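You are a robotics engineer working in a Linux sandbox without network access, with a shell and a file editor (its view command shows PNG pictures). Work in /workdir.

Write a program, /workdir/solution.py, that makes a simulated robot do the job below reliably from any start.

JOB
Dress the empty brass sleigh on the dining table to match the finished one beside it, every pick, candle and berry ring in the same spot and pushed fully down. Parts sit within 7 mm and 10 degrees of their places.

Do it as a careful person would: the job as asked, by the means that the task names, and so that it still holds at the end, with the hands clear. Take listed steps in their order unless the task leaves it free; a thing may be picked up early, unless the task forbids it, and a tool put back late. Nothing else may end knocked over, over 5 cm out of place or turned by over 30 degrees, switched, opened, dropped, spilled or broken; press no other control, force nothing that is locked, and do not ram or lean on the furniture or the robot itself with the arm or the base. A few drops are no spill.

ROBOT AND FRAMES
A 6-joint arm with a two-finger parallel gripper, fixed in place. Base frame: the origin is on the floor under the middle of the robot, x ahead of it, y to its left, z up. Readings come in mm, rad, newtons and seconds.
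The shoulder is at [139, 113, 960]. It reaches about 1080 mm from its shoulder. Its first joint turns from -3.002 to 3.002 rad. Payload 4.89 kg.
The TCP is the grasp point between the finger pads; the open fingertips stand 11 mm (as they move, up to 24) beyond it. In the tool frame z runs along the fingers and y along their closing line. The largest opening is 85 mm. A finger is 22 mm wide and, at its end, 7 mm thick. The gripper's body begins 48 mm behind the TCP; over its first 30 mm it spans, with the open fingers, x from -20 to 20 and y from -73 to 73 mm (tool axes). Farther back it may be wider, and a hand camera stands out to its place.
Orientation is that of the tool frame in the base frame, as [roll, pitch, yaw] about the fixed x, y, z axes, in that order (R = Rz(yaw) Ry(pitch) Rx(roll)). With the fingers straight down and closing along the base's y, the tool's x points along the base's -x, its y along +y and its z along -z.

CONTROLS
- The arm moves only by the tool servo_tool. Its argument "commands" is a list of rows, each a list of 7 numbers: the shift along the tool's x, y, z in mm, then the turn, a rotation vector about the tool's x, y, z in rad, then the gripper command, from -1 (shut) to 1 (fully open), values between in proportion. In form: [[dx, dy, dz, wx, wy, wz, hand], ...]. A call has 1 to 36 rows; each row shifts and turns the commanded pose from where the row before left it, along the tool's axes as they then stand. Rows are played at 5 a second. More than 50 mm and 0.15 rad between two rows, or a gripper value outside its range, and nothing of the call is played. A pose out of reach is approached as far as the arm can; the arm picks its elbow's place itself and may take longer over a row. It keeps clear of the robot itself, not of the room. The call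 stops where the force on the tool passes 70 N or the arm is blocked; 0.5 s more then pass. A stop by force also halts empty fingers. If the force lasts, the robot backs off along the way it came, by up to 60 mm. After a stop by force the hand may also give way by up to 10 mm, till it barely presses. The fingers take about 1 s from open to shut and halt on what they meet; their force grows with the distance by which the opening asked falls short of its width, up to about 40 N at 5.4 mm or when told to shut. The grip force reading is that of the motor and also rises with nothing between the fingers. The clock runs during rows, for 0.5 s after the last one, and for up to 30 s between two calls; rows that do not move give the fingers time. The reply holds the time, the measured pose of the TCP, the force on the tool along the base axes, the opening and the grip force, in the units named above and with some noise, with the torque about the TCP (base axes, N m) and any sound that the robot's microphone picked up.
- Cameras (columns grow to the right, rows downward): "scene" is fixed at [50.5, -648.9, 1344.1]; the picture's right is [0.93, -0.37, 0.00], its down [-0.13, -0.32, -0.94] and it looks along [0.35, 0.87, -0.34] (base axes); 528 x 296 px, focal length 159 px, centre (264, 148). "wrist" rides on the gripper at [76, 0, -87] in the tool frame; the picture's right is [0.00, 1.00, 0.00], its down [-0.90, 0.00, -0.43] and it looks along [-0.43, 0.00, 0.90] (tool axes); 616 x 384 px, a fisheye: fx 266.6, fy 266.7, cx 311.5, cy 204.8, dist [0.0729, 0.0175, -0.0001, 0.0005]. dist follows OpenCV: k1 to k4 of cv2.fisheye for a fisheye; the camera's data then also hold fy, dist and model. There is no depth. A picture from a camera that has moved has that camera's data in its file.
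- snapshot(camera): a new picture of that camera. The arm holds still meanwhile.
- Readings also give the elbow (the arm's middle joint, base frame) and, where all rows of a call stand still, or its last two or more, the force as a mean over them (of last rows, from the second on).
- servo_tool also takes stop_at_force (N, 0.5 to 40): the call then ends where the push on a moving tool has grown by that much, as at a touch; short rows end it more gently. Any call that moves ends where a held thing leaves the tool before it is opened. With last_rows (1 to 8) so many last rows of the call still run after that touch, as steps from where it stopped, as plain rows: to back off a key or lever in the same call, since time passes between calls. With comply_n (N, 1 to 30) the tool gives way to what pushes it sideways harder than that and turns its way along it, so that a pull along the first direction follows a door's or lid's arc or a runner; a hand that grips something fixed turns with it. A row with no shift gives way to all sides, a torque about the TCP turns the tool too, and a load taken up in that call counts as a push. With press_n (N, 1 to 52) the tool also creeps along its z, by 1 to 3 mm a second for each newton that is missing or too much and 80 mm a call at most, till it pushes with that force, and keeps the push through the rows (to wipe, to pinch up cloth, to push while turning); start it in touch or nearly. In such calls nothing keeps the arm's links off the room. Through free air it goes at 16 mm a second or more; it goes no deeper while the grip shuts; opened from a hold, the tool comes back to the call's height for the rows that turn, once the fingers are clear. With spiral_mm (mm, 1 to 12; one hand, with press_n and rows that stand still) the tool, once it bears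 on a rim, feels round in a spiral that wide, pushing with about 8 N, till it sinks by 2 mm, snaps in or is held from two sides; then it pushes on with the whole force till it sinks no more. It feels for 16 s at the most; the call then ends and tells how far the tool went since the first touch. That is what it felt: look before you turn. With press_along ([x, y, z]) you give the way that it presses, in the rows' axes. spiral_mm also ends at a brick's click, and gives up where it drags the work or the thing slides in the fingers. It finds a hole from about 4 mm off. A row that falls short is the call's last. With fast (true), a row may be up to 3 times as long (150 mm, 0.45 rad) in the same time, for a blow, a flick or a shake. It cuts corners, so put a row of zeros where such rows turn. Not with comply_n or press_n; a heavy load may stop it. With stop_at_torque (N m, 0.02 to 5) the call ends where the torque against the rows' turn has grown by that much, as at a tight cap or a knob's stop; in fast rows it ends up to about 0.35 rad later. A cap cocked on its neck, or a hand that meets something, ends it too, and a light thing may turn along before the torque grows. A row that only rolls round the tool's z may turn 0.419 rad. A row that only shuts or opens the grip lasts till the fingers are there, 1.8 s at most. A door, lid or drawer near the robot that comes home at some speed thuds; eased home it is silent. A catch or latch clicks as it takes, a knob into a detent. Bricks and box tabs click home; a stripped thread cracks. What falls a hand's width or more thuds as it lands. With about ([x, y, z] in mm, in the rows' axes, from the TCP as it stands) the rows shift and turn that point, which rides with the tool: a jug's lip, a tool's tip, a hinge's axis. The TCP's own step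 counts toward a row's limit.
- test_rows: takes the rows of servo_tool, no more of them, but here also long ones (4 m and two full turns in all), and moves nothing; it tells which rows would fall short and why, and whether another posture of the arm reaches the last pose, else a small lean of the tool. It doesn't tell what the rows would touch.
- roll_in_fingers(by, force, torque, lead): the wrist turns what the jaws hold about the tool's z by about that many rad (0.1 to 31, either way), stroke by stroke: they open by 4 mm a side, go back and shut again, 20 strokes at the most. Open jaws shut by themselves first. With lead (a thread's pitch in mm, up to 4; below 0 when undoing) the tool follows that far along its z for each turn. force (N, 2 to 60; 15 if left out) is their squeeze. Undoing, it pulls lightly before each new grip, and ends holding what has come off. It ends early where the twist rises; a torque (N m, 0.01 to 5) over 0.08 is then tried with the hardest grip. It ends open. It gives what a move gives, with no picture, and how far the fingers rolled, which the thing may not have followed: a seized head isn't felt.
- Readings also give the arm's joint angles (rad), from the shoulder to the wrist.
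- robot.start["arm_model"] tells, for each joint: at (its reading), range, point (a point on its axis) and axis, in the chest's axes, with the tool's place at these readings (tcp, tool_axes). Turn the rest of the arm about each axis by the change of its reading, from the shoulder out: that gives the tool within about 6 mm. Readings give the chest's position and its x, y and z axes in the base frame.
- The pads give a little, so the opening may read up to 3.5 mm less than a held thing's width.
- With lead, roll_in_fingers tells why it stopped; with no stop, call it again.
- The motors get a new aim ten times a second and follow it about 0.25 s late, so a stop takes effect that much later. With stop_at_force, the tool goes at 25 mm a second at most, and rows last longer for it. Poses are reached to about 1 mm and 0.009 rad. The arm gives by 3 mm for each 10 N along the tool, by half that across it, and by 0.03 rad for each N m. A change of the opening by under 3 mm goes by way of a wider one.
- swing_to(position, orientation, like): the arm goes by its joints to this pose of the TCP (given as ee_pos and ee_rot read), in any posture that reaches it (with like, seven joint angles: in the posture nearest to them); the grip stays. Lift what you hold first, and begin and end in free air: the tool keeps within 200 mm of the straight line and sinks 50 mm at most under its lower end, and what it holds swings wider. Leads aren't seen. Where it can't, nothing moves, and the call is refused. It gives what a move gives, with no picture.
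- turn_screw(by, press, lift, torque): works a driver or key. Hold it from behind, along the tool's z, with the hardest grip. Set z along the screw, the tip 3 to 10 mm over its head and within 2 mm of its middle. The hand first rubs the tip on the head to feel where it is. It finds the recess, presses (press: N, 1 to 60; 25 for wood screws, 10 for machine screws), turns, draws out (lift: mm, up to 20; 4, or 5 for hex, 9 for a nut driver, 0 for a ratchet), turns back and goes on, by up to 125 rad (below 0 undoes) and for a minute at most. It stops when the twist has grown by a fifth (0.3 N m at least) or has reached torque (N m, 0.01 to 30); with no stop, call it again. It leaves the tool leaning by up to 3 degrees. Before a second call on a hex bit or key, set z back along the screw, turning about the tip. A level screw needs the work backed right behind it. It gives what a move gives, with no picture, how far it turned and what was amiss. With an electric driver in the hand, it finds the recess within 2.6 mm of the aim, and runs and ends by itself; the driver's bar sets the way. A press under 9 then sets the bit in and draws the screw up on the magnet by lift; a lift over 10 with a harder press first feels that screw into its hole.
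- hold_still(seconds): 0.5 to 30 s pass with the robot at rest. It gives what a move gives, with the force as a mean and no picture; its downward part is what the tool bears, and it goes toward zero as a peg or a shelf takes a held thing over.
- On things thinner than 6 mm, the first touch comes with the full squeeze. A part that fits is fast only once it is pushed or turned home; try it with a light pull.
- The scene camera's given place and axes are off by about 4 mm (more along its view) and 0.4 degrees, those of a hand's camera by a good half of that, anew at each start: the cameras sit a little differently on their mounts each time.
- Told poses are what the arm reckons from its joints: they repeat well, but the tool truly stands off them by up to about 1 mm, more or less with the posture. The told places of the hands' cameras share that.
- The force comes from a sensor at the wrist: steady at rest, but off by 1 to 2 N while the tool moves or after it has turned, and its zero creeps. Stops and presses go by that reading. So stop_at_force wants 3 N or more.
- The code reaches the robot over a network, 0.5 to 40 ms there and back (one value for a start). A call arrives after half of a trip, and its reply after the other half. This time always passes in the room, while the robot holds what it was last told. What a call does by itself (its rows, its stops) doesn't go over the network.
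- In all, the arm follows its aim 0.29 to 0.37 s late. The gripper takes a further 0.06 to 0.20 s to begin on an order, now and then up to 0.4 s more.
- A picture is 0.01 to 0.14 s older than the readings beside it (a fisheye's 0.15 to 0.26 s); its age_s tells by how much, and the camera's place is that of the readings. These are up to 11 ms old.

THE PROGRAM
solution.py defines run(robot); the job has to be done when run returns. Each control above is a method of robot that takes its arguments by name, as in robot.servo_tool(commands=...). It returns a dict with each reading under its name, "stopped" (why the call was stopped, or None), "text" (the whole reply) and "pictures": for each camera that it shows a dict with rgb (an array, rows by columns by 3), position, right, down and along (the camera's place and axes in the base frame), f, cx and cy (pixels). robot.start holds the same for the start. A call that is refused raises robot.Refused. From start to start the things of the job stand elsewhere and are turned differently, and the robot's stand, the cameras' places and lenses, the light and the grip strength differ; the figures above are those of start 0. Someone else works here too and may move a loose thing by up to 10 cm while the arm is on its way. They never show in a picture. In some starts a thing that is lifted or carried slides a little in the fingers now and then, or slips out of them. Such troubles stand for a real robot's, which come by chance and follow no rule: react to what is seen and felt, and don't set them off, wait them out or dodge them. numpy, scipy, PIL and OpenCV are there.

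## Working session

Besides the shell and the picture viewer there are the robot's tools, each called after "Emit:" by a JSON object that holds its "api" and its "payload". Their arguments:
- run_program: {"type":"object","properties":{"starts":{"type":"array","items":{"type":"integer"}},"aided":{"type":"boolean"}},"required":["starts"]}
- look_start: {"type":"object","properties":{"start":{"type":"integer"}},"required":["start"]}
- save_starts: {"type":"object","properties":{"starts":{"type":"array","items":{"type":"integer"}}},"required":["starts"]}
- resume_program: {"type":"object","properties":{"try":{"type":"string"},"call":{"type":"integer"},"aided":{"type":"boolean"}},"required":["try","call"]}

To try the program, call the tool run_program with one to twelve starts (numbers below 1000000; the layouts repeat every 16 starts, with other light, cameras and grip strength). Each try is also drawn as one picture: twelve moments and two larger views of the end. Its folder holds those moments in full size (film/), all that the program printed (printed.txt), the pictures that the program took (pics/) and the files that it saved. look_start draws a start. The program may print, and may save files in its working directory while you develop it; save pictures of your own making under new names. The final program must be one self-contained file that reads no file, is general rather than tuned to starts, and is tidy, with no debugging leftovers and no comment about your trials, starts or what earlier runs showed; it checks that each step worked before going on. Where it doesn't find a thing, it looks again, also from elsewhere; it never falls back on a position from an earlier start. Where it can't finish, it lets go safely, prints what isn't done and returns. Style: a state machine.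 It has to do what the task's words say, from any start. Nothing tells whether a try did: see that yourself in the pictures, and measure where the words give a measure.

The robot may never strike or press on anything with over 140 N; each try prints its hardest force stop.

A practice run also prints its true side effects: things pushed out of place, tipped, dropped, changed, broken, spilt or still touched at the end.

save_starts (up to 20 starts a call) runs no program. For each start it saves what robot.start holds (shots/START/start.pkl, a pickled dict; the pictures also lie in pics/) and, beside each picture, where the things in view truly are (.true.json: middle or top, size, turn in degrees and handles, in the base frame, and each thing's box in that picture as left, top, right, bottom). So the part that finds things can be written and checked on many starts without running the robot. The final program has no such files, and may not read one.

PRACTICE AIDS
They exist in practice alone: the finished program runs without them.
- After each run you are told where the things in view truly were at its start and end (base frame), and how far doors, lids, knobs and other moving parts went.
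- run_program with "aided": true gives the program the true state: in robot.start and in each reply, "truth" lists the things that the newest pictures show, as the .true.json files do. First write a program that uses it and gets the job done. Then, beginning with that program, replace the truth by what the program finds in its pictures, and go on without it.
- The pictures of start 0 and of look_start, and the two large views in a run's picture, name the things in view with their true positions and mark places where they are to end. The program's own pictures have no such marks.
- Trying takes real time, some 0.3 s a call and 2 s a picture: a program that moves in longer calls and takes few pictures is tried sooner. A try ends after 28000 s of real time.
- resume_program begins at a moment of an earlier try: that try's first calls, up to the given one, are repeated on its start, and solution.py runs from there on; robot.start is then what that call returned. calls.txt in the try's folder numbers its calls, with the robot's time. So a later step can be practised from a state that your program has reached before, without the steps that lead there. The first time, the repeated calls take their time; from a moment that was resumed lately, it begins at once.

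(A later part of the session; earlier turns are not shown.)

View /workdir/v/b.png

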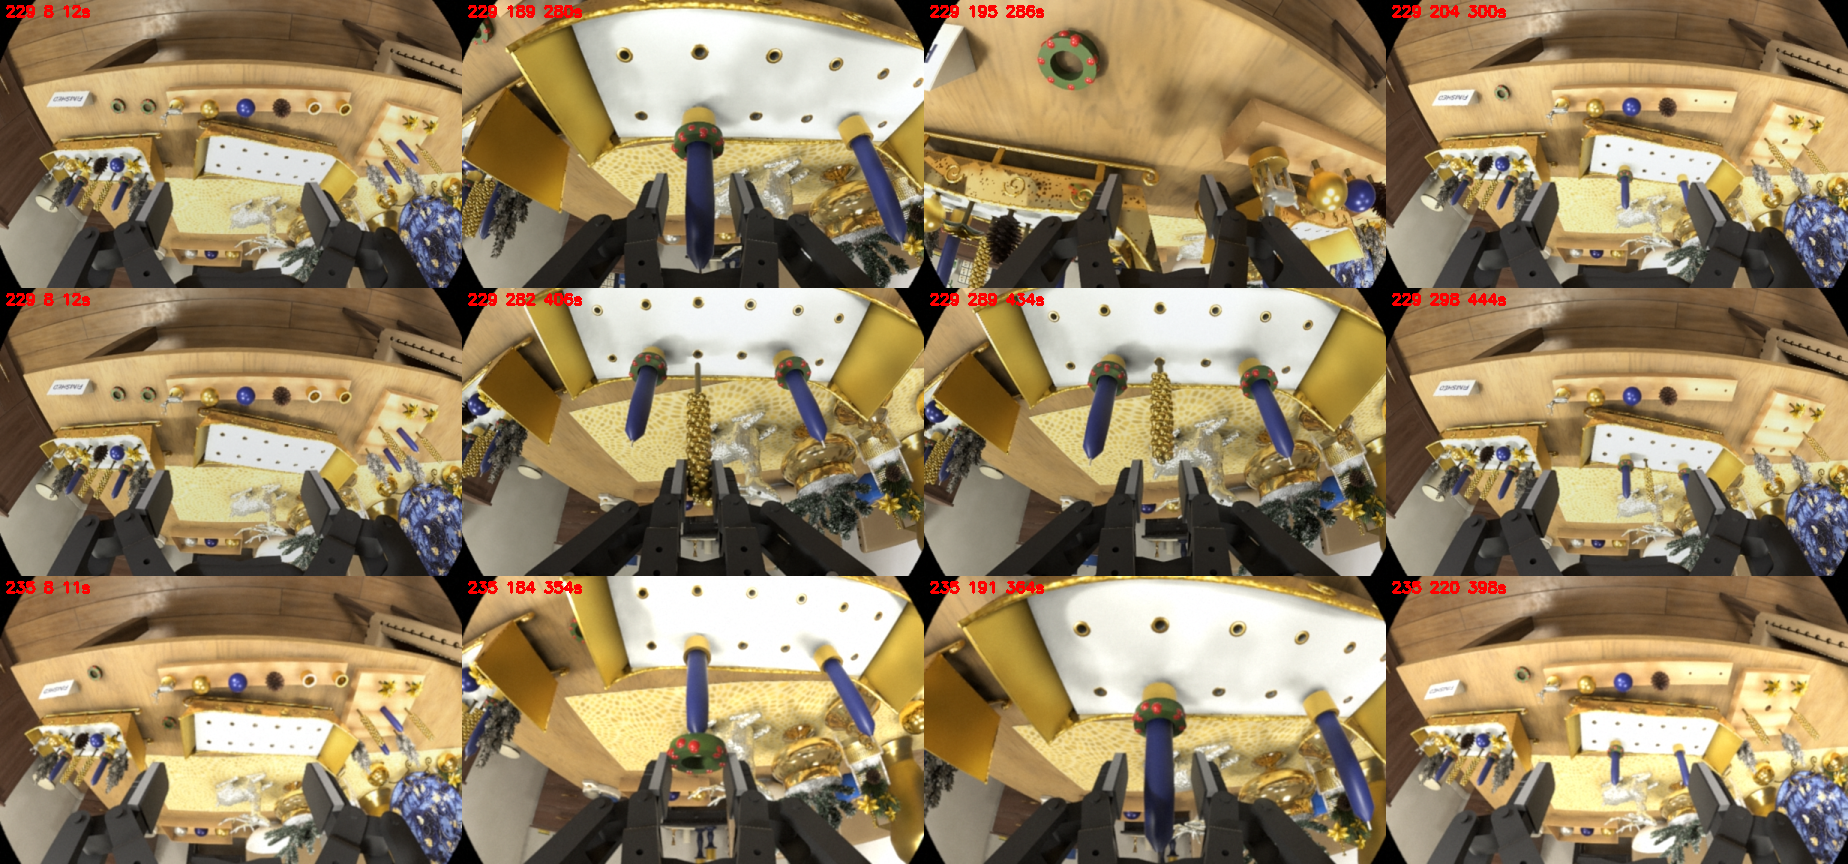

